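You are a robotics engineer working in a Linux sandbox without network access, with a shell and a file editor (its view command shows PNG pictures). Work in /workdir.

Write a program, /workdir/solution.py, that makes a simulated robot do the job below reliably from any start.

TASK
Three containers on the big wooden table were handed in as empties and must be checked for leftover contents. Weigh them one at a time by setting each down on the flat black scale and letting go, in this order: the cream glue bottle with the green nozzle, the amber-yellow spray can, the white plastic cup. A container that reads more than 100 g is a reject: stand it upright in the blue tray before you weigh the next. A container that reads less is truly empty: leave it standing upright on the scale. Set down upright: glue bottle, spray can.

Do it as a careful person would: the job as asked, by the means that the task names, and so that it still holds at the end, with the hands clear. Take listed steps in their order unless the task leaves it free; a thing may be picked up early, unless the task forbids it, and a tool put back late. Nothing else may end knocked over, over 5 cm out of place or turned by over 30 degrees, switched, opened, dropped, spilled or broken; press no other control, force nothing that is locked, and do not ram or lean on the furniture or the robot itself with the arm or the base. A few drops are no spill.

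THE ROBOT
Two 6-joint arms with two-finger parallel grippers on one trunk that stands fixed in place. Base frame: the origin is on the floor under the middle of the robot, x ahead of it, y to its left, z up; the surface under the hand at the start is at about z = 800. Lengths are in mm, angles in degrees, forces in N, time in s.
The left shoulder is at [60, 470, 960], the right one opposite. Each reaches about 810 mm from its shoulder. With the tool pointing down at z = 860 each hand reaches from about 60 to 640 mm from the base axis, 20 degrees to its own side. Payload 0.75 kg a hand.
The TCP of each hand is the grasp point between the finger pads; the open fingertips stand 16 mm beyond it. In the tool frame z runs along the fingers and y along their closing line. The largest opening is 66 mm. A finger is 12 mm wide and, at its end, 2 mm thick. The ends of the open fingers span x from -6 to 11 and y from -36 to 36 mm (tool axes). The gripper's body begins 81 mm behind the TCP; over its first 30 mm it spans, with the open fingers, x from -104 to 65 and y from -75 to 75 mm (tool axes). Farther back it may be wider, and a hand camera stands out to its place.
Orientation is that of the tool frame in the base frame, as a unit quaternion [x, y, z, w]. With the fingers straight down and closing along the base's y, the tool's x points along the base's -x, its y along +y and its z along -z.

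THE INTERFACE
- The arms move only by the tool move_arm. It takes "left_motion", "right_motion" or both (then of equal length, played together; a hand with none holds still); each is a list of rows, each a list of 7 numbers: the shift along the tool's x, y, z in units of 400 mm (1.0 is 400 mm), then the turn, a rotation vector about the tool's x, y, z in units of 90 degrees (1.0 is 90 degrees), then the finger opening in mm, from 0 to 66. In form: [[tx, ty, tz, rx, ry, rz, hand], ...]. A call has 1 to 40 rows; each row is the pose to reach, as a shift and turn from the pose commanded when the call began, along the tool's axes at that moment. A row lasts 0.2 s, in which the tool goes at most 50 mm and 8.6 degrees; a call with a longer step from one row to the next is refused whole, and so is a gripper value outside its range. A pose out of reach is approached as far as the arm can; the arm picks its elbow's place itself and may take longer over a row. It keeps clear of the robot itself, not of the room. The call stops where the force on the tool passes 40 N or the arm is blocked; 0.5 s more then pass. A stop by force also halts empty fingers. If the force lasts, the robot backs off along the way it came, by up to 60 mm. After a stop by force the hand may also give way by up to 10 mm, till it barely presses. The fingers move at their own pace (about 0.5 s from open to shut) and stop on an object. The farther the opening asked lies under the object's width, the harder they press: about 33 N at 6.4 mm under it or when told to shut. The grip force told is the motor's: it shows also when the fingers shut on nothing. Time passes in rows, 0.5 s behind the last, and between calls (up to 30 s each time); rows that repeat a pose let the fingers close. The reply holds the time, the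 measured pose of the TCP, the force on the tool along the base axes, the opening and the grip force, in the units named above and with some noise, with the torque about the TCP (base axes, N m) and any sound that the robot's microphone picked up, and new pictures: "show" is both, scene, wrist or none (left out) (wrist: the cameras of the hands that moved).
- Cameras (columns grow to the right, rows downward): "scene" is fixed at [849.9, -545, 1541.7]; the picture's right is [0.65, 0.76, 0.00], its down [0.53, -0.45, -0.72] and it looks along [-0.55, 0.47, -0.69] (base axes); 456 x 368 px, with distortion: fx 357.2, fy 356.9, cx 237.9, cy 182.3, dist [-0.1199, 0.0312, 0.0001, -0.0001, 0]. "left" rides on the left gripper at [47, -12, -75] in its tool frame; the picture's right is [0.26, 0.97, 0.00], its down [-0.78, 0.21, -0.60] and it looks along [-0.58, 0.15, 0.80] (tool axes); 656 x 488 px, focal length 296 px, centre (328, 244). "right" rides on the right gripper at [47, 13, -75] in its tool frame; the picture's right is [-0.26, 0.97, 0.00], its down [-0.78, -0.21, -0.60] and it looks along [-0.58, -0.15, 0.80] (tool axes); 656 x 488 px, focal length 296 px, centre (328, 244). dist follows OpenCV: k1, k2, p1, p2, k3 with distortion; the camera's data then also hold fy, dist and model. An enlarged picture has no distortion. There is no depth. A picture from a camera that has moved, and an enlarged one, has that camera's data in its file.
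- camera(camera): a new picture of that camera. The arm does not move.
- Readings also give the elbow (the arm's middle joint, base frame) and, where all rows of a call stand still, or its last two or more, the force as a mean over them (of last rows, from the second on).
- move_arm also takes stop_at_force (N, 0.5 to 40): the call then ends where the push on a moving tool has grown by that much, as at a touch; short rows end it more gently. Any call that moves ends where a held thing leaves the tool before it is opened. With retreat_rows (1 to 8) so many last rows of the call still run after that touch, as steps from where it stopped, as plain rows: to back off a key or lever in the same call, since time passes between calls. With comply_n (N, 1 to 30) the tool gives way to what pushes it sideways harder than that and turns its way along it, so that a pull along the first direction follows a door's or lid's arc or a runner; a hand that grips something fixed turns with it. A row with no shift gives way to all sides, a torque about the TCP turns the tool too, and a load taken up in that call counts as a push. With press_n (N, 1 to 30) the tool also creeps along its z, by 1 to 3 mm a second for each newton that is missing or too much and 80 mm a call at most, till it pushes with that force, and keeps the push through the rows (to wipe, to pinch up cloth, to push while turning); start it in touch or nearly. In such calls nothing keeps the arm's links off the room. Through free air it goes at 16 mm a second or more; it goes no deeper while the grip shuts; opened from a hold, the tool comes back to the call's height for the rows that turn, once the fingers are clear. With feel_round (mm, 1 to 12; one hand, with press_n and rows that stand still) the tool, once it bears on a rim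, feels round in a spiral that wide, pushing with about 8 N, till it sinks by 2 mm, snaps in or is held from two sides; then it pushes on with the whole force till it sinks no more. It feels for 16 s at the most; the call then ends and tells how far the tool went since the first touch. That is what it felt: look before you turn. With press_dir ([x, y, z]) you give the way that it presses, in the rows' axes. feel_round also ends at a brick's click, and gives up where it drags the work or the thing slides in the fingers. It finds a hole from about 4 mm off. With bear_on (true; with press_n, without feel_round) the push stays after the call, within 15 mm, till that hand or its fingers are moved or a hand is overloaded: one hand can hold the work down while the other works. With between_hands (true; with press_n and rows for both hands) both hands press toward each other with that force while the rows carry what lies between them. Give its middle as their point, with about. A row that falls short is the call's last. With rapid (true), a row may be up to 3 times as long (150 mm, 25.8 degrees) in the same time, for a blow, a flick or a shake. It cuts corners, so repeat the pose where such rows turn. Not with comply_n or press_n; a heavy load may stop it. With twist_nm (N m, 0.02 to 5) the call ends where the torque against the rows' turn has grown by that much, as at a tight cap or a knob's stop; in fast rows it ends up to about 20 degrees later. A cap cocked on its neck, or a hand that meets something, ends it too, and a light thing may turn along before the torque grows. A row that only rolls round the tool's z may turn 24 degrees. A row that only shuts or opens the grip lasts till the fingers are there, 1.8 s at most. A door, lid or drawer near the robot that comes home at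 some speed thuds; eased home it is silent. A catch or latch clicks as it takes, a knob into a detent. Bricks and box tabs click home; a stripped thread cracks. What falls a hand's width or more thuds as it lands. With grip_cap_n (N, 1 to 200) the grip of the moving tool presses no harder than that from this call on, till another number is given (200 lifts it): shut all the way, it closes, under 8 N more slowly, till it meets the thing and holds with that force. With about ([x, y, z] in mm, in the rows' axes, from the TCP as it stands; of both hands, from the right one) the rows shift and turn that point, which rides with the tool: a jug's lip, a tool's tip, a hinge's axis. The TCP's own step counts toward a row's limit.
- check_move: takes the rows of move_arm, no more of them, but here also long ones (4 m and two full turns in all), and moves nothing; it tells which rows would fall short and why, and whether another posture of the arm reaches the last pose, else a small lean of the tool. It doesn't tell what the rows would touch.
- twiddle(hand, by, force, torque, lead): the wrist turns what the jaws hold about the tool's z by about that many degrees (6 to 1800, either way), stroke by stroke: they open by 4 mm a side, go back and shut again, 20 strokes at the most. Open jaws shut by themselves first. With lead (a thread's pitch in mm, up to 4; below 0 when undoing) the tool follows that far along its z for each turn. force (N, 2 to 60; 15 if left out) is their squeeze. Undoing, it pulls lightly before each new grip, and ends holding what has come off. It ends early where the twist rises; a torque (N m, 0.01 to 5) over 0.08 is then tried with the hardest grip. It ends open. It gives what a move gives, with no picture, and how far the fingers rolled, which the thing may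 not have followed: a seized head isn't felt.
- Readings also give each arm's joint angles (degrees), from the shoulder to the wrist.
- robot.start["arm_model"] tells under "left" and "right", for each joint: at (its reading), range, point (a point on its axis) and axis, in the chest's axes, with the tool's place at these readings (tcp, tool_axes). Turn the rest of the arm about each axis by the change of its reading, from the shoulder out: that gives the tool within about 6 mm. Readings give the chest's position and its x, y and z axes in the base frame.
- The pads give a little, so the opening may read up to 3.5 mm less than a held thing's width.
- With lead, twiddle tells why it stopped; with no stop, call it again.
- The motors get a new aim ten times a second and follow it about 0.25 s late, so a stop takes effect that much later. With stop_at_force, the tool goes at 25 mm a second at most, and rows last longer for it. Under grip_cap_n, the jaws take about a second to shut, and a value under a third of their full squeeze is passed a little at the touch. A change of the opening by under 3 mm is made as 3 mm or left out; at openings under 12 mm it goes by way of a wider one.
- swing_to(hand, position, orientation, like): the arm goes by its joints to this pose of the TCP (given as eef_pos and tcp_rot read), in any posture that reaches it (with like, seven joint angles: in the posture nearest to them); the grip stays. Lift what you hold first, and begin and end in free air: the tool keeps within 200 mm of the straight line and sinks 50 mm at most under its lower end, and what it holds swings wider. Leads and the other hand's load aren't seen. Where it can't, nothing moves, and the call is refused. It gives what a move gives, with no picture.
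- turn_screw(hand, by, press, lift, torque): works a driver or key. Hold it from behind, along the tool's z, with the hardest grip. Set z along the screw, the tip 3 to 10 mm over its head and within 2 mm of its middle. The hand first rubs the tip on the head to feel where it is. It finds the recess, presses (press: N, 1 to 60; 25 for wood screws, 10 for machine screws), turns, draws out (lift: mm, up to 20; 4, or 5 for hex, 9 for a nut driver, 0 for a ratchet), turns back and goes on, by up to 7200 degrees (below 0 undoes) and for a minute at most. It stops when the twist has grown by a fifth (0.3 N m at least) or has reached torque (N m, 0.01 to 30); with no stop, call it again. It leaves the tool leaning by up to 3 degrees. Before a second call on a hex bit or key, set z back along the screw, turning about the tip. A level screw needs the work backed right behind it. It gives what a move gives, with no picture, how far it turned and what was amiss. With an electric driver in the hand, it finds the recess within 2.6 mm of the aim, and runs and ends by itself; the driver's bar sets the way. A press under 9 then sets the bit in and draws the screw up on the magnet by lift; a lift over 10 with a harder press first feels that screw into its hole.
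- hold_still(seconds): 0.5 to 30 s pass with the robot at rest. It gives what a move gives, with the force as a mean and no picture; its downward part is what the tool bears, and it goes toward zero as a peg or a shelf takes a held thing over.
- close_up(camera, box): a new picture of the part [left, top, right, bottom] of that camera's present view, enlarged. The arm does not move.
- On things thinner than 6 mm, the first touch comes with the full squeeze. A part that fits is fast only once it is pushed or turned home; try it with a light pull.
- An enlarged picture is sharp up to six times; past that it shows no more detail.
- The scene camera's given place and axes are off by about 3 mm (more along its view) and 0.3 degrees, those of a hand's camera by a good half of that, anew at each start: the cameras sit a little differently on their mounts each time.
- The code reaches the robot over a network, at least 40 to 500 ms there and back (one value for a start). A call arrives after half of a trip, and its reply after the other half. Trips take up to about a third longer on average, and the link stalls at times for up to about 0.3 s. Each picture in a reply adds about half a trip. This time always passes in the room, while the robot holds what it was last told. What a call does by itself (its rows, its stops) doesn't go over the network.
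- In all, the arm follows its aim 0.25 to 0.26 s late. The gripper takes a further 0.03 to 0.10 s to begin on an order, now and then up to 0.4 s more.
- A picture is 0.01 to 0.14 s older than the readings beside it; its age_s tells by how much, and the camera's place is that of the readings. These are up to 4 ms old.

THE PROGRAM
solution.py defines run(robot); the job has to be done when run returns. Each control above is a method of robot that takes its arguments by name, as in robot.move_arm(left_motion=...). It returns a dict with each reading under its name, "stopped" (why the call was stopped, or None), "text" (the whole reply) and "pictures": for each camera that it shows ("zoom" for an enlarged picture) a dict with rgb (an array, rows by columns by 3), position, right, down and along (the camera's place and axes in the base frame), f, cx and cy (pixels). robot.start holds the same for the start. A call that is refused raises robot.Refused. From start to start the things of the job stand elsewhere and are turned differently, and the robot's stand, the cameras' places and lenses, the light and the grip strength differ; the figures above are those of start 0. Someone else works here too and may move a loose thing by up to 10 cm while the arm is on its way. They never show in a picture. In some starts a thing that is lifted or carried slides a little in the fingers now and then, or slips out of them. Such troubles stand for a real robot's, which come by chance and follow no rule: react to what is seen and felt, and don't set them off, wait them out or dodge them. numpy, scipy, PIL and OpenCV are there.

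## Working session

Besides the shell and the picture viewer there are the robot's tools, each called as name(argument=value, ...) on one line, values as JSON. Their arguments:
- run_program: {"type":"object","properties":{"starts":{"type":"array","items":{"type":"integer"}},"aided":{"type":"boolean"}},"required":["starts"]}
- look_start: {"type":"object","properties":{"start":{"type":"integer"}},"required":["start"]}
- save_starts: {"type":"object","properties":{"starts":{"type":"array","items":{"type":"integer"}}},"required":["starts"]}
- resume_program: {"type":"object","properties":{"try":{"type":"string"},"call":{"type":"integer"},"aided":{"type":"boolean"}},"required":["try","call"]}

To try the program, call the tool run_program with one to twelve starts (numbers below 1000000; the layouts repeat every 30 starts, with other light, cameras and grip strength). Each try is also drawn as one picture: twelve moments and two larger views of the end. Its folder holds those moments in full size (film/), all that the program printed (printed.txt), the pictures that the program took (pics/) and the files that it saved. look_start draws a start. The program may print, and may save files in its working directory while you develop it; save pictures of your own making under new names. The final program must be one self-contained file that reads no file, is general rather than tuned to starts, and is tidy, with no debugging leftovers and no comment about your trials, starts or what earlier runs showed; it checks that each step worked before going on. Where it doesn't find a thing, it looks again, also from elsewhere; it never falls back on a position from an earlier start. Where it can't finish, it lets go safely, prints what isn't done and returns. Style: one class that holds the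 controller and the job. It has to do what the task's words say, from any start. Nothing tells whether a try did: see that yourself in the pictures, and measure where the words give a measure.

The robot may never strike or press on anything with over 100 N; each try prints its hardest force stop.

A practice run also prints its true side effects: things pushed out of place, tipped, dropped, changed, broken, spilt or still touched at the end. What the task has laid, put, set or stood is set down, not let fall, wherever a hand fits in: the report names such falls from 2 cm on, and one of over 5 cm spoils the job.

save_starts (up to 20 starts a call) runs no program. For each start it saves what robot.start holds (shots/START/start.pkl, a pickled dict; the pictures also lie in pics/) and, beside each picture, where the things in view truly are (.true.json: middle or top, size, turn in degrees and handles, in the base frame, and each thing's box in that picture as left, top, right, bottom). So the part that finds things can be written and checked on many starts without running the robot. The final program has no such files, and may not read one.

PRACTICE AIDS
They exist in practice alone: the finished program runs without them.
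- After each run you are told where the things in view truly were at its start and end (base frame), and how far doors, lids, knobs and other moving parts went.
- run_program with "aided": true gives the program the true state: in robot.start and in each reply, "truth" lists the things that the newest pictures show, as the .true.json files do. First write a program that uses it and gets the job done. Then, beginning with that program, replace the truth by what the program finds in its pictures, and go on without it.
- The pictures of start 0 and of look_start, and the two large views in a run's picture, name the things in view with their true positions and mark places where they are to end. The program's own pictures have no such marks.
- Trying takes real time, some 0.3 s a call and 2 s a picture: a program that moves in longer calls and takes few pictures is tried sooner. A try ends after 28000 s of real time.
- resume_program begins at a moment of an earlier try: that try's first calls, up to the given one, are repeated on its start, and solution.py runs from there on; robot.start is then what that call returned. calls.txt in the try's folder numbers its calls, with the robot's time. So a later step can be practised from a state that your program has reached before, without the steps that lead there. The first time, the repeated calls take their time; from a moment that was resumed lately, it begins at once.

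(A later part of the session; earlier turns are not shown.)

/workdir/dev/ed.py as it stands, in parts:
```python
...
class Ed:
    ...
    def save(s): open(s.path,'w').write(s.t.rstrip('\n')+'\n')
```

run_program(starts=[184,190,191,192,193,194,195,196,197,198,199])

```text
start 184: the program ran to its end; ended at 333 s after 217 calls; force stops 0; side effects: none; picture: runs/055_start184/film.png
truly, at the start (base frame, mm): glue bottle middle [316.0, 259.0, 902.0], turned 11.0 degrees; parts scale pan top [468.0, -25.0, 818.0], turned -90.0 degrees; picking tray top [387.0, -465.0, 804.0], turned -84.0 degrees; lacquer spray can middle [496.0, 275.0, 888.0], turned 20.0 degrees; mixing cup middle [298.0, -90.0, 840.0], turned -90.0 degrees; parts scale tare button middle [364.0, -80.0, 819.0], slid to -0.0 (shut 0.0, open 2.0); parts scale middle [450.0, -25.0, 809.0], turned -90.0 degrees; lacquer spray can nozzle middle [496.0, 275.0, 985.0], slid to -0.0 (shut 0.0, open 5.0); picking tray middle [387.0, -465.0, 825.0], turned -84.0 degrees; poplar keystone middle [600.0, -250.0, 815.0], turned -85.0 degrees; rough poplar panel middle [620.0, -460.0, 809.0], turned -88.0 degrees; walnut test board middle [730.0, -260.0, 811.0], turned -87.0 degrees
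truly, at the end (base frame, mm): glue bottle middle [368.0, -552.0, 906.0], turned -66.0 degrees; parts scale pan top [468.0, -25.0, 818.0], turned -90.0 degrees; picking tray top [387.0, -465.0, 804.0], turned -84.0 degrees; lacquer spray can middle [430.0, -409.0, 892.0], turned -39.0 degrees; mixing cup middle [451.0, -9.0, 858.0], turned -95.0 degrees; lacquer spray can nozzle middle [430.0, -409.0, 989.0], slid to -0.0 (shut 0.0, open 5.0); picking tray middle [387.0, -465.0, 825.0], turned -84.0 degrees; parts scale tare button middle [364.0, -80.0, 819.0], slid to -0.0 (shut 0.0, open 2.0)
truly, parts that move: parts scale tare button slides from 0 (shut) to 2 (open) mm: -0 at the start, -0 to -0 on the way, -0 at the end; lacquer spray can nozzle slides from 0 (shut) to 5 (open) mm: -0 at the start, -0 to -0 on the way, -0 at the end; cordless driver switch slides from 0 (shut) to 12 (open) mm: 0 at the start, 0 to 0 on the way, 0 at the end; cordless driver direction switch slides from 0 (shut) to 12 (open) mm: 0 at the start, 0 to 0 on the way, 0 at the end; doweled stile left dowel slides from 0 (shut) to 14 (open) mm: 0 at the start, 0 to 0 on the way, 0 at the end; cordless driver bit turns from 0 (shut) to 360 (open) degrees: 0 at the start, 0 to 0 on the way, 0 at the end; doweled stile right dowel slides from 0 (shut) to 14 (open) mm: 0 at the start, 0 to 0 on the way, 0 at the end
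bottle: 420 g
can: 390 g
cup: 25 g
Done: bottle -> tray, can -> tray, cup -> scale

start 190: the program ran to its end; ended at 303 s after 244 calls; force stops 0; side effects: none; picture: runs/055_start190/film.png
truly, at the start (base frame, mm): glue bottle middle [431.0, 209.0, 902.0], turned 56.0 degrees; parts scale pan top [518.0, 25.0, 818.0], turned -90.0 degrees; picking tray top [409.0, -380.0, 804.0], turned -100.0 degrees; lacquer spray can middle [538.0, 255.0, 888.0], turned 108.0 degrees; mixing cup middle [348.0, -40.0, 840.0], turned -90.0 degrees; lacquer spray can nozzle middle [538.0, 255.0, 985.0], slid to -0.0 (shut 0.0, open 5.0); parts scale middle [500.0, 25.0, 809.0], turned -90.0 degrees; picking tray middle [409.0, -380.0, 825.0], turned -100.0 degrees
truly, at the end (base frame, mm): glue bottle middle [433.0, -471.0, 906.0], turned -16.0 degrees; parts scale pan top [518.0, 25.0, 818.0], turned -90.0 degrees; picking tray top [409.0, -380.0, 804.0], turned -101.0 degrees; lacquer spray can middle [402.0, -361.0, 892.0], turned 20.0 degrees; mixing cup middle [499.0, 18.0, 858.0], turned -65.0 degrees; lacquer spray can nozzle middle [402.0, -361.0, 989.0], slid to -0.0 (shut 0.0, open 5.0); picking tray middle [409.0, -380.0, 825.0], turned -101.0 degrees
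truly, parts that move: lacquer spray can nozzle slides from 0 (shut) to 5 (open) mm: -0 at the start, -0 to -0 on the way, -0 at the end; parts scale tare button slides from 0 (shut) to 2 (open) mm: -0 at the start, -0 to -0 on the way, -0 at the end; cordless driver direction switch slides from 0 (shut) to 12 (open) mm: 0 at the start, 0 to 0 on the way, 0 at the end; doweled stile left dowel slides from 0 (shut) to 14 (open) mm: 0 at the start, 0 to 0 on the way, 0 at the end; doweled stile right dowel slides from 0 (shut) to 14 (open) mm: 0 at the start, 0 to 0 on the way, 0 at the end; cordless driver switch slides from 0 (shut) to 12 (open) mm: 0 at the start, 0 to 0 on the way, 0 at the end; cordless driver bit turns from 0 (shut) to 360 (open) degrees: 0 at the start, 0 to 0 on the way, 0 at the end
bottle: it slid in the fingers
bottle: 420 g
can: 390 g
cup: 25 g
Done: bottle -> tray, can -> tray, cup -> scale

start 191: the program ran to its end; ended at 284 s after 206 calls; force stops 0; side effects: none; picture: runs/055_start191/film.png
truly, at the start (base frame, mm): glue bottle middle [317.0, 190.0, 902.0], turned -41.0 degrees; parts scale pan top [468.0, -25.0, 818.0], turned -90.0 degrees; picking tray top [356.0, -377.0, 804.0], turned -95.0 degrees; lacquer spray can middle [466.0, 147.0, 888.0], turned 76.0 degrees; mixing cup middle [298.0, -90.0, 840.0], turned -90.0 degrees; lacquer spray can nozzle middle [466.0, 147.0, 985.0], slid to -0.0 (shut 0.0, open 5.0); parts scale middle [450.0, -25.0, 809.0], turned -90.0 degrees; parts scale tare button middle [364.0, -80.0, 819.0], slid to -0.0 (shut 0.0, open 2.0); picking tray middle [356.0, -377.0, 825.0], turned -95.0 degrees; poplar keystone middle [600.0, -250.0, 815.0], turned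 -85.0 degrees
truly, at the end (base frame, mm): glue bottle middle [385.0, -469.0, 906.0], turned -93.0 degrees; parts scale pan top [468.0, -25.0, 818.0], turned -90.0 degrees; picking tray top [356.0, -377.0, 804.0], turned -95.0 degrees; lacquer spray can middle [369.0, -324.0, 892.0], turned 50.0 degrees; mixing cup middle [452.0, -15.0, 858.0], turned -95.0 degrees; lacquer spray can nozzle middle [369.0, -324.0, 989.0], slid to -0.0 (shut 0.0, open 5.0); picking tray middle [356.0, -377.0, 825.0], turned -95.0 degrees; parts scale tare button middle [364.0, -80.0, 819.0], slid to -0.0 (shut 0.0, open 2.0)
truly, parts that move: lacquer spray can nozzle slides from 0 (shut) to 5 (open) mm: -0 at the start, -0 to -0 on the way, -0 at the end; parts scale tare button slides from 0 (shut) to 2 (open) mm: -0 at the start, -0 to -0 on the way, -0 at the end; doweled stile left dowel slides from 0 (shut) to 14 (open) mm: 0 at the start, 0 to 0 on the way, 0 at the end; cordless driver switch slides from 0 (shut) to 12 (open) mm: 0 at the start, 0 to 0 on the way, 0 at the end
bottle: 420 g
can: 390 g
cup: 25 g
Done: bottle -> tray, can -> tray, cup -> scale

start 192: the program ran to its end; ended at 294 s after 204 calls; force stops 0; side effects: none; picture: runs/055_start192/film.png
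truly, at the start (base frame, mm): glue bottle middle [382.0, 289.0, 902.0], turned -1.0 degrees; parts scale pan top [518.0, 25.0, 818.0], turned -90.0 degrees; picking tray top [430.0, -320.0, 804.0], turned -85.0 degrees; lacquer spray can middle [484.0, 187.0, 888.0], turned -175.0 degrees; mixing cup middle [348.0, -40.0, 840.0], turned -90.0 degrees; lacquer spray can nozzle middle [484.0, 187.0, 985.0], slid to -0.0 (shut 0.0, open 5.0); parts scale tare button middle [414.0, -30.0, 819.0], slid to -0.0 (shut 0.0, open 2.0); parts scale middle [500.0, 25.0, 809.0], turned -90.0 degrees; picking tray middle [430.0, -320.0, 825.0], turned -85.0 degrees
truly, at the end (base frame, mm): glue bottle middle [465.0, -389.0, 906.0], turned -74.0 degrees; parts scale pan top [518.0, 25.0, 818.0], turned -90.0 degrees; picking tray top [430.0, -320.0, 804.0], turned -85.0 degrees; lacquer spray can middle [392.0, -281.0, 892.0], turned 131.0 degrees; mixing cup middle [492.0, 7.0, 858.0], turned -72.0 degrees; lacquer spray can nozzle middle [392.0, -281.0, 989.0], slid to -0.0 (shut 0.0, open 5.0); picking tray middle [430.0, -320.0, 825.0], turned -85.0 degrees
truly, parts that move: lacquer spray can nozzle slides from 0 (shut) to 5 (open) mm: -0 at the start, -0 to -0 on the way, -0 at the end; parts scale tare button slides from 0 (shut) to 2 (open) mm: -0 at the start, -0 to -0 on the way, -0 at the end; doweled stile left dowel slides from 0 (shut) to 14 (open) mm: 0 at the start, 0 to 0 on the way, 0 at the end; cordless driver switch slides from 0 (shut) to 12 (open) mm: 0 at the start, 0 to 0 on the way, 0 at the end; cordless driver direction switch slides from 0 (shut) to 12 (open) mm: 0 at the start, 0 to 0 on the way, 0 at the end
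bottle: 420 g
can: 390 g
cup: 25 g
Done: bottle -> tray, can -> tray, cup -> scale

start 193: the program ran to its end; ended at 338 s after 260 calls; force stops 0; side effects: none; picture: runs/055_start193/film.png
truly, at the start (base frame, mm): glue bottle middle [274.0, 168.0, 902.0], turned -138.0 degrees; parts scale pan top [418.0, -25.0, 818.0], turned -90.0 degrees; picking tray top [350.0, -350.0, 804.0], turned -90.0 degrees; lacquer spray can middle [436.0, 224.0, 888.0], turned 151.0 degrees; mixing cup middle [248.0, -90.0, 840.0], turned -90.0 degrees; lacquer spray can nozzle middle [436.0, 224.0, 985.0], slid to -0.0 (shut 0.0, open 5.0); parts scale middle [400.0, -25.0, 809.0], turned -90.0 degrees; parts scale tare button middle [314.0, -80.0, 819.0], slid to -0.0 (shut 0.0, open 2.0); picking tray middle [350.0, -350.0, 825.0], turned -90.0 degrees; poplar keystone middle [550.0, -250.0, 815.0], turned -85.0 degrees
truly, at the end (base frame, mm): glue bottle middle [393.0, -432.0, 906.0], turned 178.0 degrees; parts scale pan top [418.0, -25.0, 818.0], turned -90.0 degrees; picking tray top [350.0, -350.0, 804.0], turned -90.0 degrees; lacquer spray can middle [348.0, -285.0, 892.0], turned 122.0 degrees; mixing cup middle [432.0, -13.0, 858.0], turned -95.0 degrees; lacquer spray can nozzle middle [348.0, -285.0, 989.0], slid to -0.0 (shut 0.0, open 5.0); picking tray middle [350.0, -350.0, 825.0], turned -90.0 degrees; parts scale tare button middle [314.0, -80.0, 819.0], slid to -0.0 (shut 0.0, open 2.0); poplar keystone middle [550.0, -250.0, 815.0], turned -85.0 degrees
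truly, parts that move: lacquer spray can nozzle slides from 0 (shut) to 5 (open) mm: -0 at the start, -0 to -0 on the way, -0 at the end; parts scale tare button slides from 0 (shut) to 2 (open) mm: -0 at the start, -0 to -0 on the way, -0 at the end; cordless driver switch slides from 0 (shut) to 12 (open) mm: 0 at the start, 0 to 0 on the way, 0 at the end; doweled stile left dowel slides from 0 (shut) to 14 (open) mm: 0 at the start, 0 to 0 on the way, 0 at the end; cordless driver direction switch slides from 0 (shut) to 12 (open) mm: 0 at the start, 0 to 0 on the way, 0 at the end
bottle: 420 g
can: 390 g
cup: 25 g
Done: bottle -> tray, can -> tray, cup -> scale

start 194: the program ran to its end; ended at 362 s after 247 calls; force stops 0; side effects: none; picture: runs/055_start194/film.png
truly, at the start (base frame, mm): glue bottle middle [358.0, 259.0, 902.0], turned 71.0 degrees; parts scale pan top [468.0, 75.0, 818.0], turned -90.0 degrees; picking tray top [386.0, -271.0, 804.0], turned -99.0 degrees; lacquer spray can middle [443.0, 383.0, 888.0], turned 169.0 degrees; mixing cup middle [298.0, 10.0, 840.0], turned -90.0 degrees; parts scale tare button middle [364.0, 20.0, 819.0], slid to -0.0 (shut 0.0, open 2.0); lacquer spray can nozzle middle [443.0, 383.0, 985.0], slid to -0.0 (shut 0.0, open 5.0); picking tray middle [386.0, -271.0, 825.0], turned -99.0 degrees; parts scale middle [450.0, 75.0, 809.0], turned -90.0 degrees; poplar keystone middle [600.0, -150.0, 815.0], turned -85.0 degrees; rough poplar panel middle [620.0, -360.0, 809.0], turned -88.0 degrees
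truly, at the end (base frame, mm): glue bottle middle [404.0, -357.0, 906.0], turned 2.0 degrees; parts scale pan top [468.0, 75.0, 818.0], turned -90.0 degrees; picking tray top [386.0, -271.0, 804.0], turned -99.0 degrees; lacquer spray can middle [403.0, -194.0, 892.0], turned 125.0 degrees; mixing cup middle [443.0, 56.0, 858.0], turned -74.0 degrees; lacquer spray can nozzle middle [403.0, -194.0, 989.0], slid to -0.0 (shut 0.0, open 5.0); picking tray middle [386.0, -271.0, 825.0], turned -99.0 degrees; parts scale tare button middle [364.0, 20.0, 819.0], slid to -0.0 (shut 0.0, open 2.0); parts scale middle [450.0, 75.0, 809.0], turned -90.0 degrees
truly, parts that move: parts scale tare button slides from 0 (shut) to 2 (open) mm: -0 at the start, -0 to -0 on the way, -0 at the end; lacquer spray can nozzle slides from 0 (shut) to 5 (open) mm: -0 at the start, -0 to -0 on the way, -0 at the end; doweled stile left dowel slides from 0 (shut) to 14 (open) mm: 0 at the start, 0 to 0 on the way, 0 at the end; cordless driver switch slides from 0 (shut) to 12 (open) mm: 0 at the start, 0 to 0 on the way, 0 at the end
bottle: 420 g
can: 390 g
cup: 25 g
Done: bottle -> tray, can -> tray, cup -> scale

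start 195: the program ran to its end; ended at 338 s after 197 calls; force stops 0; side effects: none; picture: runs/055_start195/film.png
truly, at the start (base frame, mm): glue bottle middle [389.0, 288.0, 902.0], turned 119.0 degrees; parts scale pan top [468.0, 25.0, 818.0], turned -90.0 degrees; picking tray top [375.0, -312.0, 804.0], turned -96.0 degrees; lacquer spray can middle [496.0, 299.0, 888.0], turned -48.0 degrees; mixing cup middle [298.0, -40.0, 840.0], turned -90.0 degrees; parts scale tare button middle [364.0, -30.0, 819.0], slid to -0.0 (shut 0.0, open 2.0); lacquer spray can nozzle middle [496.0, 299.0, 985.0], slid to -0.0 (shut 0.0, open 5.0); parts scale middle [450.0, 25.0, 809.0], turned -90.0 degrees; picking tray middle [375.0, -312.0, 825.0], turned -96.0 degrees
truly, at the end (base frame, mm): glue bottle middle [399.0, -400.0, 906.0], turned 46.0 degrees; picking tray top [375.0, -312.0, 804.0], turned -96.0 degrees; lacquer spray can middle [409.0, -242.0, 892.0], turned -110.0 degrees; mixing cup middle [455.0, 16.0, 858.0], turned -66.0 degrees; lacquer spray can nozzle middle [409.0, -242.0, 989.0], slid to -0.0 (shut 0.0, open 5.0); picking tray middle [375.0, -312.0, 825.0], turned -96.0 degrees; parts scale tare button middle [364.0, -30.0, 819.0], slid to -0.0 (shut 0.0, open 2.0)
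truly, parts that move: parts scale tare button slides from 0 (shut) to 2 (open) mm: -0 at the start, -0 to -0 on the way, -0 at the end; lacquer spray can nozzle slides from 0 (shut) to 5 (open) mm: -0 at the start, -0 to -0 on the way, -0 at the end; doweled stile left dowel slides from 0 (shut) to 14 (open) mm: 0 at the start, 0 to 0 on the way, 0 at the end; cordless driver direction switch slides from 0 (shut) to 12 (open) mm: 0 at the start, 0 to 0 on the way, 0 at the end; cordless driver switch slides from 0 (shut) to 12 (open) mm: 0 at the start, 0 to 0 on the way, 0 at the end
bottle: 420 g
can: 390 g
cup: 25 g
Done: bottle -> tray, can -> tray, cup -> scale

start 196: the program ran to its end; ended at 365 s after 228 calls; force stops 0; side effects: none; picture: runs/055_start196/film.png
truly, at the start (base frame, mm): glue bottle middle [392.0, 176.0, 902.0], turned 179.0 degrees; parts scale pan top [518.0, 25.0, 818.0], turned -90.0 degrees; picking tray top [417.0, -409.0, 804.0], turned -100.0 degrees; lacquer spray can middle [497.0, 238.0, 888.0], turned 137.0 degrees; mixing cup middle [360.0, -139.0, 840.0], turned -132.0 degrees; parts scale tare button middle [414.0, -30.0, 819.0], slid to -0.0 (shut 0.0, open 2.0); lacquer spray can nozzle middle [497.0, 238.0, 985.0], slid to -0.0 (shut 0.0, open 5.0); parts scale middle [500.0, 25.0, 809.0], turned -90.0 degrees; picking tray middle [417.0, -409.0, 825.0], turned -100.0 degrees; poplar keystone middle [650.0, -200.0, 815.0], turned -85.0 degrees
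truly, at the end (base frame, mm): glue bottle middle [436.0, -474.0, 906.0], turned 107.0 degrees; parts scale pan top [518.0, 25.0, 818.0], turned -90.0 degrees; picking tray top [417.0, -409.0, 804.0], turned -100.0 degrees; lacquer spray can middle [397.0, -354.0, 892.0], turned 64.0 degrees; mixing cup middle [500.0, 15.0, 858.0], turned -97.0 degrees; lacquer spray can nozzle middle [397.0, -354.0, 989.0], slid to -0.0 (shut 0.0, open 5.0); picking tray middle [417.0, -409.0, 825.0], turned -100.0 degrees
truly, parts that move: parts scale tare button slides from 0 (shut) to 2 (open) mm: -0 at the start, -0 to -0 on the way, -0 at the end; lacquer spray can nozzle slides from 0 (shut) to 5 (open) mm: -0 at the start, -0 to -0 on the way, -0 at the end; cordless driver switch slides from 0 (shut) to 12 (open) mm: 0 at the start, 0 to 0 on the way, 0 at the end; cordless driver direction switch slides from 0 (shut) to 12 (open) mm: 0 at the start, 0 to 0 on the way, 0 at the end; doweled stile left dowel slides from 0 (shut) to 14 (open) mm: 0 at the start, 0 to 0 on the way, 0 at the end
bottle: 420 g
can: 390 g
cup: 25 g
Done: bottle -> tray, can -> tray, cup -> scale

start 197: the program ran to its end; ended at 273 s after 197 calls; force stops 0; side effects: none; picture: runs/055_start197/film.png
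truly, at the start (base frame, mm): glue bottle middle [366.0, 151.0, 902.0], turned -99.0 degrees; parts scale pan top [468.0, -25.0, 818.0], turned -90.0 degrees; picking tray top [371.0, -424.0, 804.0], turned 74.0 degrees; lacquer spray can middle [493.0, 213.0, 888.0], turned -132.0 degrees; mixing cup middle [298.0, -90.0, 840.0], turned -90.0 degrees; lacquer spray can nozzle middle [493.0, 213.0, 985.0], slid to -0.0 (shut 0.0, open 5.0); parts scale tare button middle [364.0, -80.0, 819.0], slid to -0.0 (shut 0.0, open 2.0); parts scale middle [450.0, -25.0, 809.0], turned -90.0 degrees; picking tray middle [371.0, -424.0, 825.0], turned 74.0 degrees; poplar keystone middle [600.0, -250.0, 815.0], turned -85.0 degrees; rough poplar panel middle [620.0, -460.0, 809.0], turned -88.0 degrees; walnut test board middle [730.0, -260.0, 811.0], turned -87.0 degrees
truly, at the end (base frame, mm): glue bottle middle [376.0, -524.0, 906.0], turned -159.0 degrees; parts scale pan top [468.0, -25.0, 818.0], turned -90.0 degrees; picking tray top [371.0, -424.0, 804.0], turned 74.0 degrees; lacquer spray can middle [369.0, -371.0, 892.0], turned -179.0 degrees; mixing cup middle [457.0, -17.0, 858.0], turned -93.0 degrees; lacquer spray can nozzle middle [369.0, -371.0, 989.0], slid to -0.0 (shut 0.0, open 5.0); picking tray middle [371.0, -424.0, 825.0], turned 74.0 degrees; parts scale tare button middle [364.0, -80.0, 819.0], slid to -0.0 (shut 0.0, open 2.0)
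truly, parts that move: lacquer spray can nozzle slides from 0 (shut) to 5 (open) mm: -0 at the start, -0 to -0 on the way, -0 at the end; parts scale tare button slides from 0 (shut) to 2 (open) mm: -0 at the start, -0 to -0 on the way, -0 at the end; cordless driver switch slides from 0 (shut) to 12 (open) mm: 0 at the start, 0 to 0 on the way, 0 at the end; cordless driver direction switch slides from 0 (shut) to 12 (open) mm: 0 at the start, 0 to 0 on the way, 0 at the end; doweled stile left dowel slides from 0 (shut) to 14 (open) mm: 0 at the start, 0 to 0 on the way, 0 at the end; cordless driver bit turns from 0 (shut) to 360 (open) degrees: 0 at the start, 0 to 0 on the way, 0 at the end
bottle: 420 g
can: 390 g
cup: 25 g
Done: bottle -> tray, can -> tray, cup -> scale

start 198: the program ran to its end; ended at 359 s after 229 calls; force stops 0; side effects: none; picture: runs/055_start198/film.png
truly, at the start (base frame, mm): glue bottle middle [401.0, 188.0, 902.0], turned 51.0 degrees; parts scale pan top [518.0, 25.0, 818.0], turned -90.0 degrees; picking tray top [450.0, -300.0, 804.0], turned -90.0 degrees; lacquer spray can middle [572.0, 289.0, 888.0], turned -95.0 degrees; mixing cup middle [348.0, -40.0, 840.0], turned -90.0 degrees; parts scale middle [500.0, 25.0, 809.0], turned -90.0 degrees; picking tray middle [450.0, -300.0, 825.0], turned -90.0 degrees
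truly, at the end (base frame, mm): glue bottle middle [495.0, -385.0, 906.0], turned -5.0 degrees; parts scale pan top [518.0, 25.0, 818.0], turned -90.0 degrees; picking tray top [450.0, -300.0, 804.0], turned -90.0 degrees; lacquer spray can middle [438.0, -292.0, 892.0], turned -171.0 degrees; mixing cup middle [494.0, 19.0, 858.0], turned -72.0 degrees; lacquer spray can nozzle middle [438.0, -292.0, 989.0], slid to -0.0 (shut 0.0, open 5.0); picking tray middle [450.0, -300.0, 825.0], turned -90.0 degrees
truly, parts that move: lacquer spray can nozzle slides from 0 (shut) to 5 (open) mm: -0 at the start, -0 to -0 on the way, -0 at the end; parts scale tare button slides from 0 (shut) to 2 (open) mm: -0 at the start, -0 to -0 on the way, -0 at the end; doweled stile left dowel slides from 0 (shut) to 14 (open) mm: 0 at the start, 0 to 0 on the way, 0 at the end; cordless driver switch slides from 0 (shut) to 12 (open) mm: 0 at the start, 0 to 0 on the way, 0 at the end
bottle: 420 g
can: 390 g
cup: 25 g
Done: bottle -> tray, can -> tray, cup -> scale

start 199: the program ran to its end; ended at 270 s after 210 calls; force stops 0; side effects: none; picture: runs/055_start199/film.png
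truly, at the start (base frame, mm): glue bottle middle [308.0, 231.0, 902.0], turned -88.0 degrees; parts scale pan top [418.0, 75.0, 818.0], turned -90.0 degrees; picking tray top [335.0, -240.0, 804.0], turned 85.0 degrees; lacquer spray can middle [451.0, 259.0, 888.0], turned 128.0 degrees; mixing cup middle [248.0, 10.0, 840.0], turned -90.0 degrees; lacquer spray can nozzle middle [451.0, 259.0, 985.0], slid to -0.0 (shut 0.0, open 5.0); parts scale middle [400.0, 75.0, 809.0], turned -90.0 degrees; parts scale tare button middle [314.0, 20.0, 819.0], slid to -0.0 (shut 0.0, open 2.0); picking tray middle [335.0, -240.0, 825.0], turned 85.0 degrees; poplar keystone middle [550.0, -150.0, 815.0], turned -85.0 degrees
truly, at the end (base frame, mm): glue bottle middle [367.0, -334.0, 906.0], turned -132.0 degrees; picking tray top [335.0, -240.0, 804.0], turned 85.0 degrees; lacquer spray can middle [315.0, -198.0, 892.0], turned 95.0 degrees; mixing cup middle [418.0, 64.0, 858.0], turned -64.0 degrees; lacquer spray can nozzle middle [315.0, -198.0, 989.0], slid to -0.0 (shut 0.0, open 5.0); picking tray middle [335.0, -240.0, 825.0], turned 85.0 degrees; parts scale middle [400.0, 75.0, 809.0], turned -90.0 degrees; parts scale tare button middle [314.0, 20.0, 819.0], slid to -0.0 (shut 0.0, open 2.0)
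truly, parts that move: lacquer spray can nozzle slides from 0 (shut) to 5 (open) mm: -0 at the start, -0 to -0 on the way, -0 at the end; parts scale tare button slides from 0 (shut) to 2 (open) mm: -0 at the start, -0 to -0 on the way, -0 at the end; doweled stile left dowel slides from 0 (shut) to 14 (open) mm: 0 at the start, 0 to 0 on the way, 0 at the end; cordless driver direction switch slides from 0 (shut) to 12 (open) mm: 0 at the start, 0 to 0 on the way, 0 at the end
bottle: 420 g
can: 390 g
cup: 25 g
Done: bottle -> tray, can -> tray, cup -> scale
```

```bash
cd /workdir && cp solution.py dev/p0.py dev/p1.py dev/p2.py good/ && cmp solution.py runs/055_start199/solution.py && echo same
```

```text
same
```

run_program(starts=[200,201,202,203,204,205,206,207,208,209])

```text
start 200: the program ran to its end; ended at 258 s after 210 calls; force stops 0; side effects: none; picture: runs/056_start200/film.png
truly, at the start (base frame, mm): glue bottle middle [391.0, 280.0, 902.0], turned 86.0 degrees; parts scale pan top [468.0, 25.0, 818.0], turned -90.0 degrees; picking tray top [361.0, -325.0, 804.0], turned 84.0 degrees; lacquer spray can middle [494.0, 222.0, 888.0], turned -168.0 degrees; mixing cup middle [298.0, -40.0, 840.0], turned -90.0 degrees; parts scale tare button middle [364.0, -30.0, 819.0], slid to -0.0 (shut 0.0, open 2.0); lacquer spray can nozzle middle [494.0, 222.0, 985.0], slid to -0.0 (shut 0.0, open 5.0); picking tray middle [361.0, -325.0, 825.0], turned 84.0 degrees; parts scale middle [450.0, 25.0, 809.0], turned -90.0 degrees; poplar keystone middle [600.0, -200.0, 815.0], turned -85.0 degrees
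truly, at the end (base frame, mm): glue bottle middle [379.0, -417.0, 906.0], turned 23.0 degrees; parts scale pan top [468.0, 25.0, 818.0], turned -90.0 degrees; picking tray top [361.0, -325.0, 804.0], turned 84.0 degrees; lacquer spray can middle [371.0, -264.0, 892.0], turned 135.0 degrees; mixing cup middle [464.0, 27.0, 858.0], turned -58.0 degrees; lacquer spray can nozzle middle [371.0, -264.0, 989.0], slid to -0.0 (shut 0.0, open 5.0); picking tray middle [361.0, -325.0, 825.0], turned 84.0 degrees; parts scale tare button middle [364.0, -30.0, 819.0], slid to -0.0 (shut 0.0, open 2.0)
truly, parts that move: parts scale tare button slides from 0 (shut) to 2 (open) mm: -0 at the start, -0 to -0 on the way, -0 at the end; lacquer spray can nozzle slides from 0 (shut) to 5 (open) mm: -0 at the start, -0 to -0 on the way, -0 at the end; cordless driver direction switch slides from 0 (shut) to 12 (open) mm: 0 at the start, 0 to 0 on the way, 0 at the end; cordless driver switch slides from 0 (shut) to 12 (open) mm: 0 at the start, 0 to 0 on the way, 0 at the end; doweled stile left dowel slides from 0 (shut) to 14 (open) mm: 0 at the start, 0 to 0 on the way, 0 at the end
bottle: 420 g
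can: 390 g
cup: 25 g
Done: bottle -> tray, can -> tray, cup -> scale

start 201: the program ran to its end; ended at 283 s after 231 calls; force stops 0; side effects: none; picture: runs/056_start201/film.png
truly, at the start (base frame, mm): glue bottle middle [374.0, 243.0, 902.0], turned -140.0 degrees; parts scale pan top [518.0, 75.0, 818.0], turned -90.0 degrees; picking tray top [404.0, -259.0, 804.0], turned -95.0 degrees; lacquer spray can middle [518.0, 292.0, 888.0], turned 59.0 degrees; mixing cup middle [348.0, 10.0, 840.0], turned -90.0 degrees; picking tray middle [404.0, -259.0, 825.0], turned -95.0 degrees; parts scale tare button middle [414.0, 20.0, 819.0], slid to -0.0 (shut 0.0, open 2.0); lacquer spray can nozzle middle [518.0, 292.0, 985.0], slid to -0.0 (shut 0.0, open 5.0); parts scale middle [500.0, 75.0, 809.0], turned -90.0 degrees; poplar keystone middle [650.0, -150.0, 815.0], turned -85.0 degrees
truly, at the end (base frame, mm): glue bottle middle [428.0, -332.0, 906.0], turned 161.0 degrees; parts scale pan top [518.0, 75.0, 818.0], turned -90.0 degrees; picking tray top [404.0, -259.0, 804.0], turned -95.0 degrees; lacquer spray can middle [423.0, -174.0, 892.0], turned 10.0 degrees; mixing cup middle [493.0, 52.0, 858.0], turned -71.0 degrees; lacquer spray can nozzle middle [423.0, -174.0, 989.0], slid to -0.0 (shut 0.0, open 5.0); picking tray middle [404.0, -259.0, 825.0], turned -95.0 degrees
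truly, parts that move: parts scale tare button slides from 0 (shut) to 2 (open) mm: -0 at the start, -0 to -0 on the way, -0 at the end; lacquer spray can nozzle slides from 0 (shut) to 5 (open) mm: -0 at the start, -0 to -0 on the way, -0 at the end; doweled stile left dowel slides from 0 (shut) to 14 (open) mm: 0 at the start, 0 to 0 on the way, 0 at the end; cordless driver direction switch slides from 0 (shut) to 12 (open) mm: 0 at the start, 0 to 0 on the way, 0 at the end
bottle: 420 g
can: 390 g
cup: 25 g
Done: bottle -> tray, can -> tray, cup -> scale

start 202: the program ran to its end; ended at 304 s after 253 calls; force stops 0; side effects: none; picture: runs/056_start202/film.png
truly, at the start (base frame, mm): glue bottle middle [374.0, 213.0, 902.0], turned 92.0 degrees; parts scale pan top [518.0, 25.0, 818.0], turned -90.0 degrees; picking tray top [448.0, -417.0, 804.0], turned -94.0 degrees; lacquer spray can middle [449.0, 305.0, 888.0], turned 53.0 degrees; mixing cup middle [348.0, -40.0, 840.0], turned -90.0 degrees; parts scale tare button middle [414.0, -30.0, 819.0], slid to -0.0 (shut 0.0, open 2.0); parts scale middle [500.0, 25.0, 809.0], turned -90.0 degrees; picking tray middle [448.0, -417.0, 825.0], turned -94.0 degrees; poplar keystone middle [650.0, -200.0, 815.0], turned -85.0 degrees
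truly, at the end (base frame, mm): glue bottle middle [405.0, -506.0, 906.0], turned 3.0 degrees; parts scale pan top [518.0, 25.0, 818.0], turned -90.0 degrees; picking tray top [448.0, -417.0, 804.0], turned -94.0 degrees; lacquer spray can middle [468.0, -364.0, 892.0], turned -22.0 degrees; mixing cup middle [491.0, 25.0, 858.0], turned -67.0 degrees; lacquer spray can nozzle middle [468.0, -364.0, 989.0], slid to -0.0 (shut 0.0, open 5.0); picking tray middle [448.0, -417.0, 825.0], turned -94.0 degrees
truly, parts that move: parts scale tare button slides from 0 (shut) to 2 (open) mm: -0 at the start, -0 to -0 on the way, -0 at the end; lacquer spray can nozzle slides from 0 (shut) to 5 (open) mm: -0 at the start, -0 to -0 on the way, -0 at the end; cordless driver switch slides from 0 (shut) to 12 (open) mm: 0 at the start, 0 to 0 on the way, 0 at the end; cordless driver direction switch slides from 0 (shut) to 12 (open) mm: 0 at the start, 0 to 0 on the way, 0 at the end; doweled stile left dowel slides from 0 (shut) to 14 (open) mm: 0 at the start, 0 to 0 on the way, 0 at the end
bottle: 420 g
can: 390 g
cup: 25 g
Done: bottle -> tray, can -> tray, cup -> scale

start 203: the program ran to its end; ended at 289 s after 201 calls; force stops 0; side effects: none; picture: runs/056_start203/film.png
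truly, at the start (base frame, mm): glue bottle middle [339.0, 173.0, 902.0], turned -154.0 degrees; parts scale pan top [468.0, 25.0, 818.0], turned -90.0 degrees; picking tray top [362.0, -298.0, 804.0], turned 85.0 degrees; lacquer spray can middle [507.0, 308.0, 888.0], turned 91.0 degrees; mixing cup middle [298.0, -40.0, 840.0], turned -90.0 degrees; parts scale tare button middle [364.0, -30.0, 819.0], slid to -0.0 (shut 0.0, open 2.0); lacquer spray can nozzle middle [507.0, 308.0, 985.0], slid to -0.0 (shut 0.0, open 5.0); picking tray middle [362.0, -298.0, 825.0], turned 85.0 degrees; parts scale middle [450.0, 25.0, 809.0], turned -90.0 degrees; poplar keystone middle [600.0, -200.0, 815.0], turned -85.0 degrees; rough poplar panel middle [620.0, -410.0, 809.0], turned -88.0 degrees
truly, at the end (base frame, mm): glue bottle middle [416.0, -388.0, 906.0], turned 151.0 degrees; picking tray top [362.0, -298.0, 804.0], turned 85.0 degrees; lacquer spray can middle [346.0, -308.0, 892.0], turned 18.0 degrees; mixing cup middle [455.0, 31.0, 858.0], turned -71.0 degrees; lacquer spray can nozzle middle [346.0, -308.0, 989.0], slid to -0.0 (shut 0.0, open 5.0); picking tray middle [362.0, -298.0, 825.0], turned 85.0 degrees; parts scale tare button middle [364.0, -30.0, 819.0], slid to -0.0 (shut 0.0, open 2.0)
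truly, parts that move: parts scale tare button slides from 0 (shut) to 2 (open) mm: -0 at the start, -0 to -0 on the way, -0 at the end; lacquer spray can nozzle slides from 0 (shut) to 5 (open) mm: -0 at the start, -0 to -0 on the way, -0 at the end; doweled stile left dowel slides from 0 (shut) to 14 (open) mm: 0 at the start, 0 to 0 on the way, 0 at the end; cordless driver direction switch slides from 0 (shut) to 12 (open) mm: 0 at the start, 0 to 0 on the way, 0 at the end; cordless driver switch slides from 0 (shut) to 12 (open) mm: 0 at the start, 0 to 0 on the way, 0 at the end
bottle: 420 g
can: 390 g
cup: 25 g
Done: bottle -> tray, can -> tray, cup -> scale

start 204: the program ran to its end; ended at 254 s after 197 calls; force stops 0; side effects: none; picture: runs/056_start204/film.png
truly, at the start (base frame, mm): glue bottle middle [369.0, 291.0, 902.0], turned -28.0 degrees; parts scale pan top [518.0, 75.0, 818.0], turned -90.0 degrees; picking tray top [450.0, -250.0, 804.0], turned -90.0 degrees; lacquer spray can middle [544.0, 222.0, 888.0], turned 179.0 degrees; mixing cup middle [348.0, 10.0, 840.0], turned -90.0 degrees; lacquer spray can nozzle middle [544.0, 222.0, 985.0], slid to -0.0 (shut 0.0, open 5.0); parts scale tare button middle [414.0, 20.0, 819.0], slid to -0.0 (shut 0.0, open 2.0); picking tray middle [450.0, -250.0, 825.0], turned -90.0 degrees; parts scale middle [500.0, 75.0, 809.0], turned -90.0 degrees; poplar keystone middle [650.0, -150.0, 815.0], turned -85.0 degrees
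truly, at the end (base frame, mm): glue bottle middle [498.0, -344.0, 906.0], turned -102.0 degrees; parts scale pan top [518.0, 75.0, 818.0], turned -90.0 degrees; picking tray top [450.0, -250.0, 804.0], turned -90.0 degrees; lacquer spray can middle [437.0, -263.0, 892.0], turned 128.0 degrees; mixing cup middle [491.0, 66.0, 858.0], turned -68.0 degrees; lacquer spray can nozzle middle [437.0, -263.0, 989.0], slid to -0.0 (shut 0.0, open 5.0); picking tray middle [450.0, -250.0, 825.0], turned -90.0 degrees
truly, parts that move: lacquer spray can nozzle slides from 0 (shut) to 5 (open) mm: -0 at the start, -0 to -0 on the way, -0 at the end; parts scale tare button slides from 0 (shut) to 2 (open) mm: -0 at the start, -0 to -0 on the way, -0 at the end; doweled stile left dowel slides from 0 (shut) to 14 (open) mm: 0 at the start, 0 to 0 on the way, 0 at the end; cordless driver switch slides from 0 (shut) to 12 (open) mm: 0 at the start, 0 to 0 on the way, 0 at the end
bottle: 420 g
can: 390 g
cup: 25 g
Done: bottle -> tray, can -> tray, cup -> scale

start 205: the program ran to its end; ended at 279 s after 215 calls; force stops 0; side effects: none; picture: runs/056_start205/film.png
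truly, at the start (base frame, mm): glue bottle middle [422.0, 233.0, 902.0], turned -18.0 degrees; parts scale pan top [518.0, 25.0, 818.0], turned -90.0 degrees; picking tray top [409.0, -397.0, 804.0], turned 90.0 degrees; lacquer spray can middle [439.0, 334.0, 888.0], turned -53.0 degrees; mixing cup middle [348.0, -40.0, 840.0], turned -90.0 degrees; lacquer spray can nozzle middle [439.0, 334.0, 985.0], slid to -0.0 (shut 0.0, open 5.0); parts scale tare button middle [414.0, -30.0, 819.0], slid to -0.0 (shut 0.0, open 2.0); parts scale middle [500.0, 25.0, 809.0], turned -90.0 degrees; picking tray middle [409.0, -397.0, 825.0], turned 90.0 degrees; poplar keystone middle [650.0, -200.0, 815.0], turned -85.0 degrees
truly, at the end (base frame, mm): glue bottle middle [397.0, -488.0, 906.0], turned -98.0 degrees; parts scale pan top [518.0, 25.0, 818.0], turned -90.0 degrees; picking tray top [409.0, -397.0, 804.0], turned 90.0 degrees; lacquer spray can middle [460.0, -339.0, 892.0], turned -117.0 degrees; mixing cup middle [496.0, 20.0, 858.0], turned -68.0 degrees; lacquer spray can nozzle middle [460.0, -339.0, 989.0], slid to -0.0 (shut 0.0, open 5.0); picking tray middle [409.0, -397.0, 825.0], turned 90.0 degrees
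truly, parts that move: lacquer spray can nozzle slides from 0 (shut) to 5 (open) mm: -0 at the start, -0 to -0 on the way, -0 at the end; parts scale tare button slides from 0 (shut) to 2 (open) mm: -0 at the start, -0 to -0 on the way, -0 at the end; doweled stile left dowel slides from 0 (shut) to 14 (open) mm: 0 at the start, 0 to 0 on the way, 0 at the end; cordless driver bit turns from 0 (shut) to 360 (open) degrees: 0 at the start, 0 to 0 on the way, 0 at the end; doweled stile right dowel slides from 0 (shut) to 14 (open) mm: 0 at the start, 0 to 0 on the way, 0 at the end
bottle: 420 g
can: 390 g
cup: 25 g
Done: bottle -> tray, can -> tray, cup -> scale

start 206: the program ran to its end; ended at 559 s after 338 calls; force stops 0; side effects: none; picture: runs/056_start206/film.png
truly, at the start (base frame, mm): glue bottle middle [392.0, 168.0, 902.0], turned 108.0 degrees; parts scale pan top [518.0, 25.0, 818.0], turned -90.0 degrees; picking tray top [414.0, -317.0, 804.0], turned -78.0 degrees; lacquer spray can middle [414.0, 275.0, 888.0], turned 69.0 degrees; mixing cup middle [348.0, -40.0, 840.0], turned -90.0 degrees; lacquer spray can nozzle middle [414.0, 275.0, 985.0], slid to -0.0 (shut 0.0, open 5.0); parts scale tare button middle [414.0, -30.0, 819.0], slid to -0.0 (shut 0.0, open 2.0); picking tray middle [414.0, -317.0, 825.0], turned -78.0 degrees; parts scale middle [500.0, 25.0, 809.0], turned -90.0 degrees; poplar keystone middle [650.0, -200.0, 815.0], turned -85.0 degrees
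truly, at the end (base frame, mm): glue bottle middle [388.0, -403.0, 906.0], turned 50.0 degrees; picking tray top [414.0, -317.0, 804.0], turned -78.0 degrees; lacquer spray can middle [420.0, -230.0, 892.0], turned 42.0 degrees; mixing cup middle [504.0, 10.0, 858.0], turned -58.0 degrees; lacquer spray can nozzle middle [420.0, -230.0, 989.0], slid to -0.0 (shut 0.0, open 5.0); picking tray middle [414.0, -317.0, 825.0], turned -78.0 degrees
truly, parts that move: lacquer spray can nozzle slides from 0 (shut) to 5 (open) mm: -0 at the start, -0 to -0 on the way, -0 at the end; parts scale tare button slides from 0 (shut) to 2 (open) mm: -0 at the start, -0 to -0 on the way, -0 at the end; cordless driver switch slides from 0 (shut) to 12 (open) mm: 0 at the start, 0 to 0 on the way, 0 at the end; cordless driver direction switch slides from 0 (shut) to 12 (open) mm: 0 at the start, 0 to 0 on the way, 0 at the end; doweled stile left dowel slides from 0 (shut) to 14 (open) mm: 0 at the start, 0 to 0 on the way, 0 at the end
bottle: 420 g
can: 390 g
can: the grip missed
cup: 25 g
Done: bottle -> tray, can -> tray, cup -> scale

start 207: the program ran to its end; ended at 350 s after 228 calls; force stops 0; side effects: none; picture: runs/056_start207/film.png
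truly, at the start (base frame, mm): glue bottle middle [477.0, 202.0, 902.0], turned 61.0 degrees; parts scale pan top [518.0, 25.0, 818.0], turned -90.0 degrees; picking tray top [452.0, -325.0, 804.0], turned -93.0 degrees; lacquer spray can middle [534.0, 326.0, 888.0], turned 44.0 degrees; mixing cup middle [348.0, -40.0, 840.0], turned -90.0 degrees; picking tray middle [452.0, -325.0, 825.0], turned -93.0 degrees; parts scale middle [500.0, 25.0, 809.0], turned -90.0 degrees; lacquer spray can nozzle middle [534.0, 326.0, 985.0], slid to -0.0 (shut 0.0, open 5.0)
truly, at the end (base frame, mm): glue bottle middle [484.0, -412.0, 906.0], turned -15.0 degrees; picking tray top [452.0, -325.0, 804.0], turned -93.0 degrees; lacquer spray can middle [434.0, -312.0, 892.0], turned -24.0 degrees; mixing cup middle [500.0, 16.0, 858.0], turned -65.0 degrees; lacquer spray can nozzle middle [434.0, -312.0, 989.0], slid to -0.0 (shut 0.0, open 5.0); picking tray middle [452.0, -325.0, 825.0], turned -93.0 degrees
truly, parts that move: lacquer spray can nozzle slides from 0 (shut) to 5 (open) mm: -0 at the start, -0 to -0 on the way, -0 at the end; parts scale tare button slides from 0 (shut) to 2 (open) mm: -0 at the start, -0 to -0 on the way, -0 at the end; doweled stile left dowel slides from 0 (shut) to 14 (open) mm: 0 at the start, 0 to 0 on the way, 0 at the end; cordless driver switch slides from 0 (shut) to 12 (open) mm: 0 at the start, 0 to 0 on the way, 0 at the end; cordless driver direction switch slides from 0 (shut) to 12 (open) mm: 0 at the start, 0 to 0 on the way, 0 at the end
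bottle: 420 g
bottle: it slipped from the fingers
can: 390 g
cup: 25 g
Done: bottle -> tray, can -> tray, cup -> scale

start 208: the program ran to its end; ended at 363 s after 297 calls; force stops 0; side effects: none; picture: runs/056_start208/film.png
truly, at the start (base frame, mm): glue bottle middle [436.0, 303.0, 902.0], turned 158.0 degrees; parts scale pan top [518.0, 25.0, 818.0], turned -90.0 degrees; picking tray top [450.0, -300.0, 804.0], turned -90.0 degrees; lacquer spray can middle [487.0, 180.0, 888.0], turned 58.0 degrees; mixing cup middle [348.0, -40.0, 840.0], turned -90.0 degrees; lacquer spray can nozzle middle [487.0, 180.0, 985.0], slid to -0.0 (shut 0.0, open 5.0); picking tray middle [450.0, -300.0, 825.0], turned -90.0 degrees; parts scale tare button middle [414.0, -30.0, 819.0], slid to -0.0 (shut 0.0, open 2.0); parts scale middle [500.0, 25.0, 809.0], turned -90.0 degrees; poplar keystone middle [650.0, -200.0, 815.0], turned -85.0 degrees; rough poplar panel middle [670.0, -410.0, 809.0], turned -88.0 degrees
truly, at the end (base frame, mm): glue bottle middle [488.0, -385.0, 906.0], turned 76.0 degrees; parts scale pan top [518.0, 25.0, 818.0], turned -90.0 degrees; picking tray top [450.0, -300.0, 804.0], turned -90.0 degrees; lacquer spray can middle [431.0, -283.0, 892.0], turned -24.0 degrees; mixing cup middle [500.0, 18.0, 858.0], turned -70.0 degrees; lacquer spray can nozzle middle [431.0, -283.0, 989.0], slid to -0.0 (shut 0.0, open 5.0); picking tray middle [450.0, -300.0, 825.0], turned -90.0 degrees
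truly, parts that move: lacquer spray can nozzle slides from 0 (shut) to 5 (open) mm: -0 at the start, -0 to -0 on the way, -0 at the end; parts scale tare button slides from 0 (shut) to 2 (open) mm: -0 at the start, -0 to -0 on the way, -0 at the end; doweled stile left dowel slides from 0 (shut) to 14 (open) mm: 0 at the start, 0 to 0 on the way, 0 at the end; cordless driver switch slides from 0 (shut) to 12 (open) mm: 0 at the start, 0 to 0 on the way, 0 at the end
bottle: stopped in row 5 (left hand): the held thing left the tool; the commanded pose is now the measured one
bottle: 420 g
can: it slid in the fingers
can: 390 g
cup: 25 g
Done: bottle -> tray, can -> tray, cup -> scale

start 209: the program ran to its end; ended at 300 s after 215 calls; force stops 0; side effects: none; picture: runs/056_start209/film.png
truly, at the start (base frame, mm): glue bottle middle [338.0, 215.0, 902.0], turned -115.0 degrees; parts scale pan top [468.0, -25.0, 818.0], turned -90.0 degrees; picking tray top [395.0, -375.0, 804.0], turned 95.0 degrees; lacquer spray can middle [452.0, 282.0, 888.0], turned -78.0 degrees; mixing cup middle [298.0, -90.0, 840.0], turned -90.0 degrees; lacquer spray can nozzle middle [452.0, 282.0, 985.0], slid to -0.0 (shut 0.0, open 5.0); picking tray middle [395.0, -375.0, 825.0], turned 95.0 degrees; parts scale middle [450.0, -25.0, 809.0], turned -90.0 degrees; parts scale tare button middle [364.0, -80.0, 819.0], slid to -0.0 (shut 0.0, open 2.0); poplar keystone middle [600.0, -250.0, 815.0], turned -85.0 degrees; rough poplar panel middle [620.0, -460.0, 809.0], turned -88.0 degrees; walnut test board middle [730.0, -260.0, 811.0], turned -87.0 degrees; sander battery pack middle [784.0, -277.0, 880.0], turned 10.0 degrees
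truly, at the end (base frame, mm): glue bottle middle [379.0, -463.0, 906.0], turned -168.0 degrees; parts scale pan top [468.0, -25.0, 818.0], turned -90.0 degrees; picking tray top [395.0, -375.0, 804.0], turned 95.0 degrees; lacquer spray can middle [390.0, -300.0, 892.0], turned -121.0 degrees; mixing cup middle [452.0, -10.0, 858.0], turned -92.0 degrees; lacquer spray can nozzle middle [390.0, -300.0, 989.0], slid to -0.0 (shut 0.0, open 5.0); picking tray middle [395.0, -375.0, 825.0], turned 95.0 degrees; parts scale tare button middle [364.0, -80.0, 819.0], slid to -0.0 (shut 0.0, open 2.0)
truly, parts that move: lacquer spray can nozzle slides from 0 (shut) to 5 (open) mm: -0 at the start, -0 to -0 on the way, -0 at the end; parts scale tare button slides from 0 (shut) to 2 (open) mm: -0 at the start, -0 to -0 on the way, -0 at the end; cordless driver direction switch slides from 0 (shut) to 12 (open) mm: 0 at the start, 0 to 0 on the way, 0 at the end; cordless driver switch slides from 0 (shut) to 12 (open) mm: 0 at the start, 0 to 0 on the way, 0 at the end; doweled stile left dowel slides from 0 (shut) to 14 (open) mm: 0 at the start, 0 to 0 on the way, 0 at the end
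bottle: 420 g
can: 390 g
cup: 25 g
Done: bottle -> tray, can -> tray, cup -> scale
```

```bash
cd /workdir && python - <<'E'
from PIL import Image, ImageDraw
import glob
ds=sorted(glob.glob('runs/055_*')+glob.glob('runs/056_*'))
W,H=228,184
S=Image.new("RGB",(W*7,H*3))
for i,d in enumerate(ds):
    f=sorted(glob.glob(d+'/pics/*_scene.png'))[-1]
    im=Image.open(f).convert("RGB").resize((W,H),Image.LANCZOS)
    ImageDraw.Draw(im).text((4,4),d[-3:],fill=(255,0,255))
    S.paste(im,(W*(i%7),H*(i//7)))
S.save("ends.png"); print(len(ds))
E
cmp solution.py runs/056_start209/solution.py && echo same; grep -n "open(\|truth\|trace\|imwrite" solution.py; grep -c "^class " solution.py; grep -n "^ *#" solution.py | grep -v -- "-----" | cut -c1-140
```

```text
21
same
1
40:# The outline of each thing, in parts of one colour. A round thing leans about its "mark" height.
59:# Where containers are stood: the middle and half size of the scale's pan and of the tray's floor.
62:# The display's signs as pen strokes, in hundredths of the type size.
84:# Points on the hand, in tool axes: fingers, body and wrist.
103:# Least match quality to count a thing as found on the table, and as seen from close by.
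107:# How each container is held.
108:#   height, beyond, aside: the TCP's place from its foot; slope: the lean of the wall that is pinched
109:#   tilts: the tool's least, best and most tilt; halts: how far off the hand stops for a look on its way in
110:#   dip: how much flatter than its fingers the hand goes in and out; play: the sideways miss that does no harm
111:#   width: the openings that show a good grip; hangs: the least at which it may still hang in the fingers
112:#   slack: how far it may slide before it is gripped anew; release: the opening to let go; bulk: radii and heights
196:            # Blue is the last channel to burn out in a bright picture.
389:            # A hand over a box can pass for its edge, so it has moved only if it matches clearly better elsewhere.
```

View /workdir/ends.png

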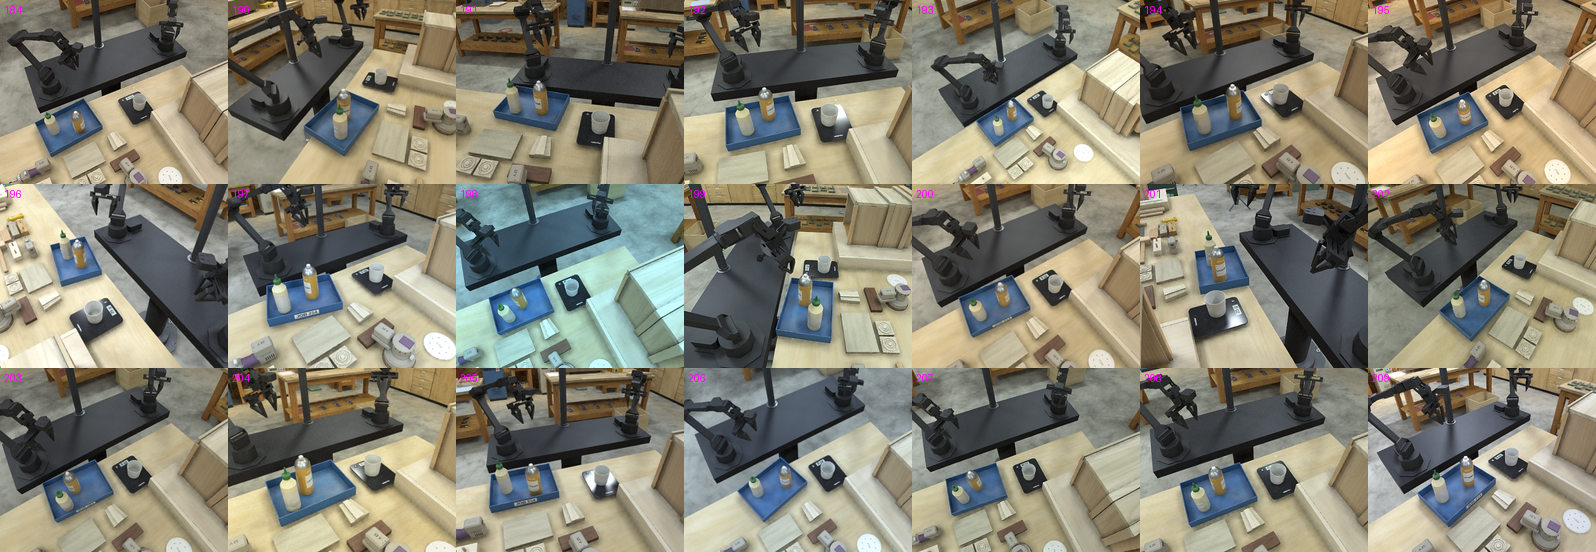

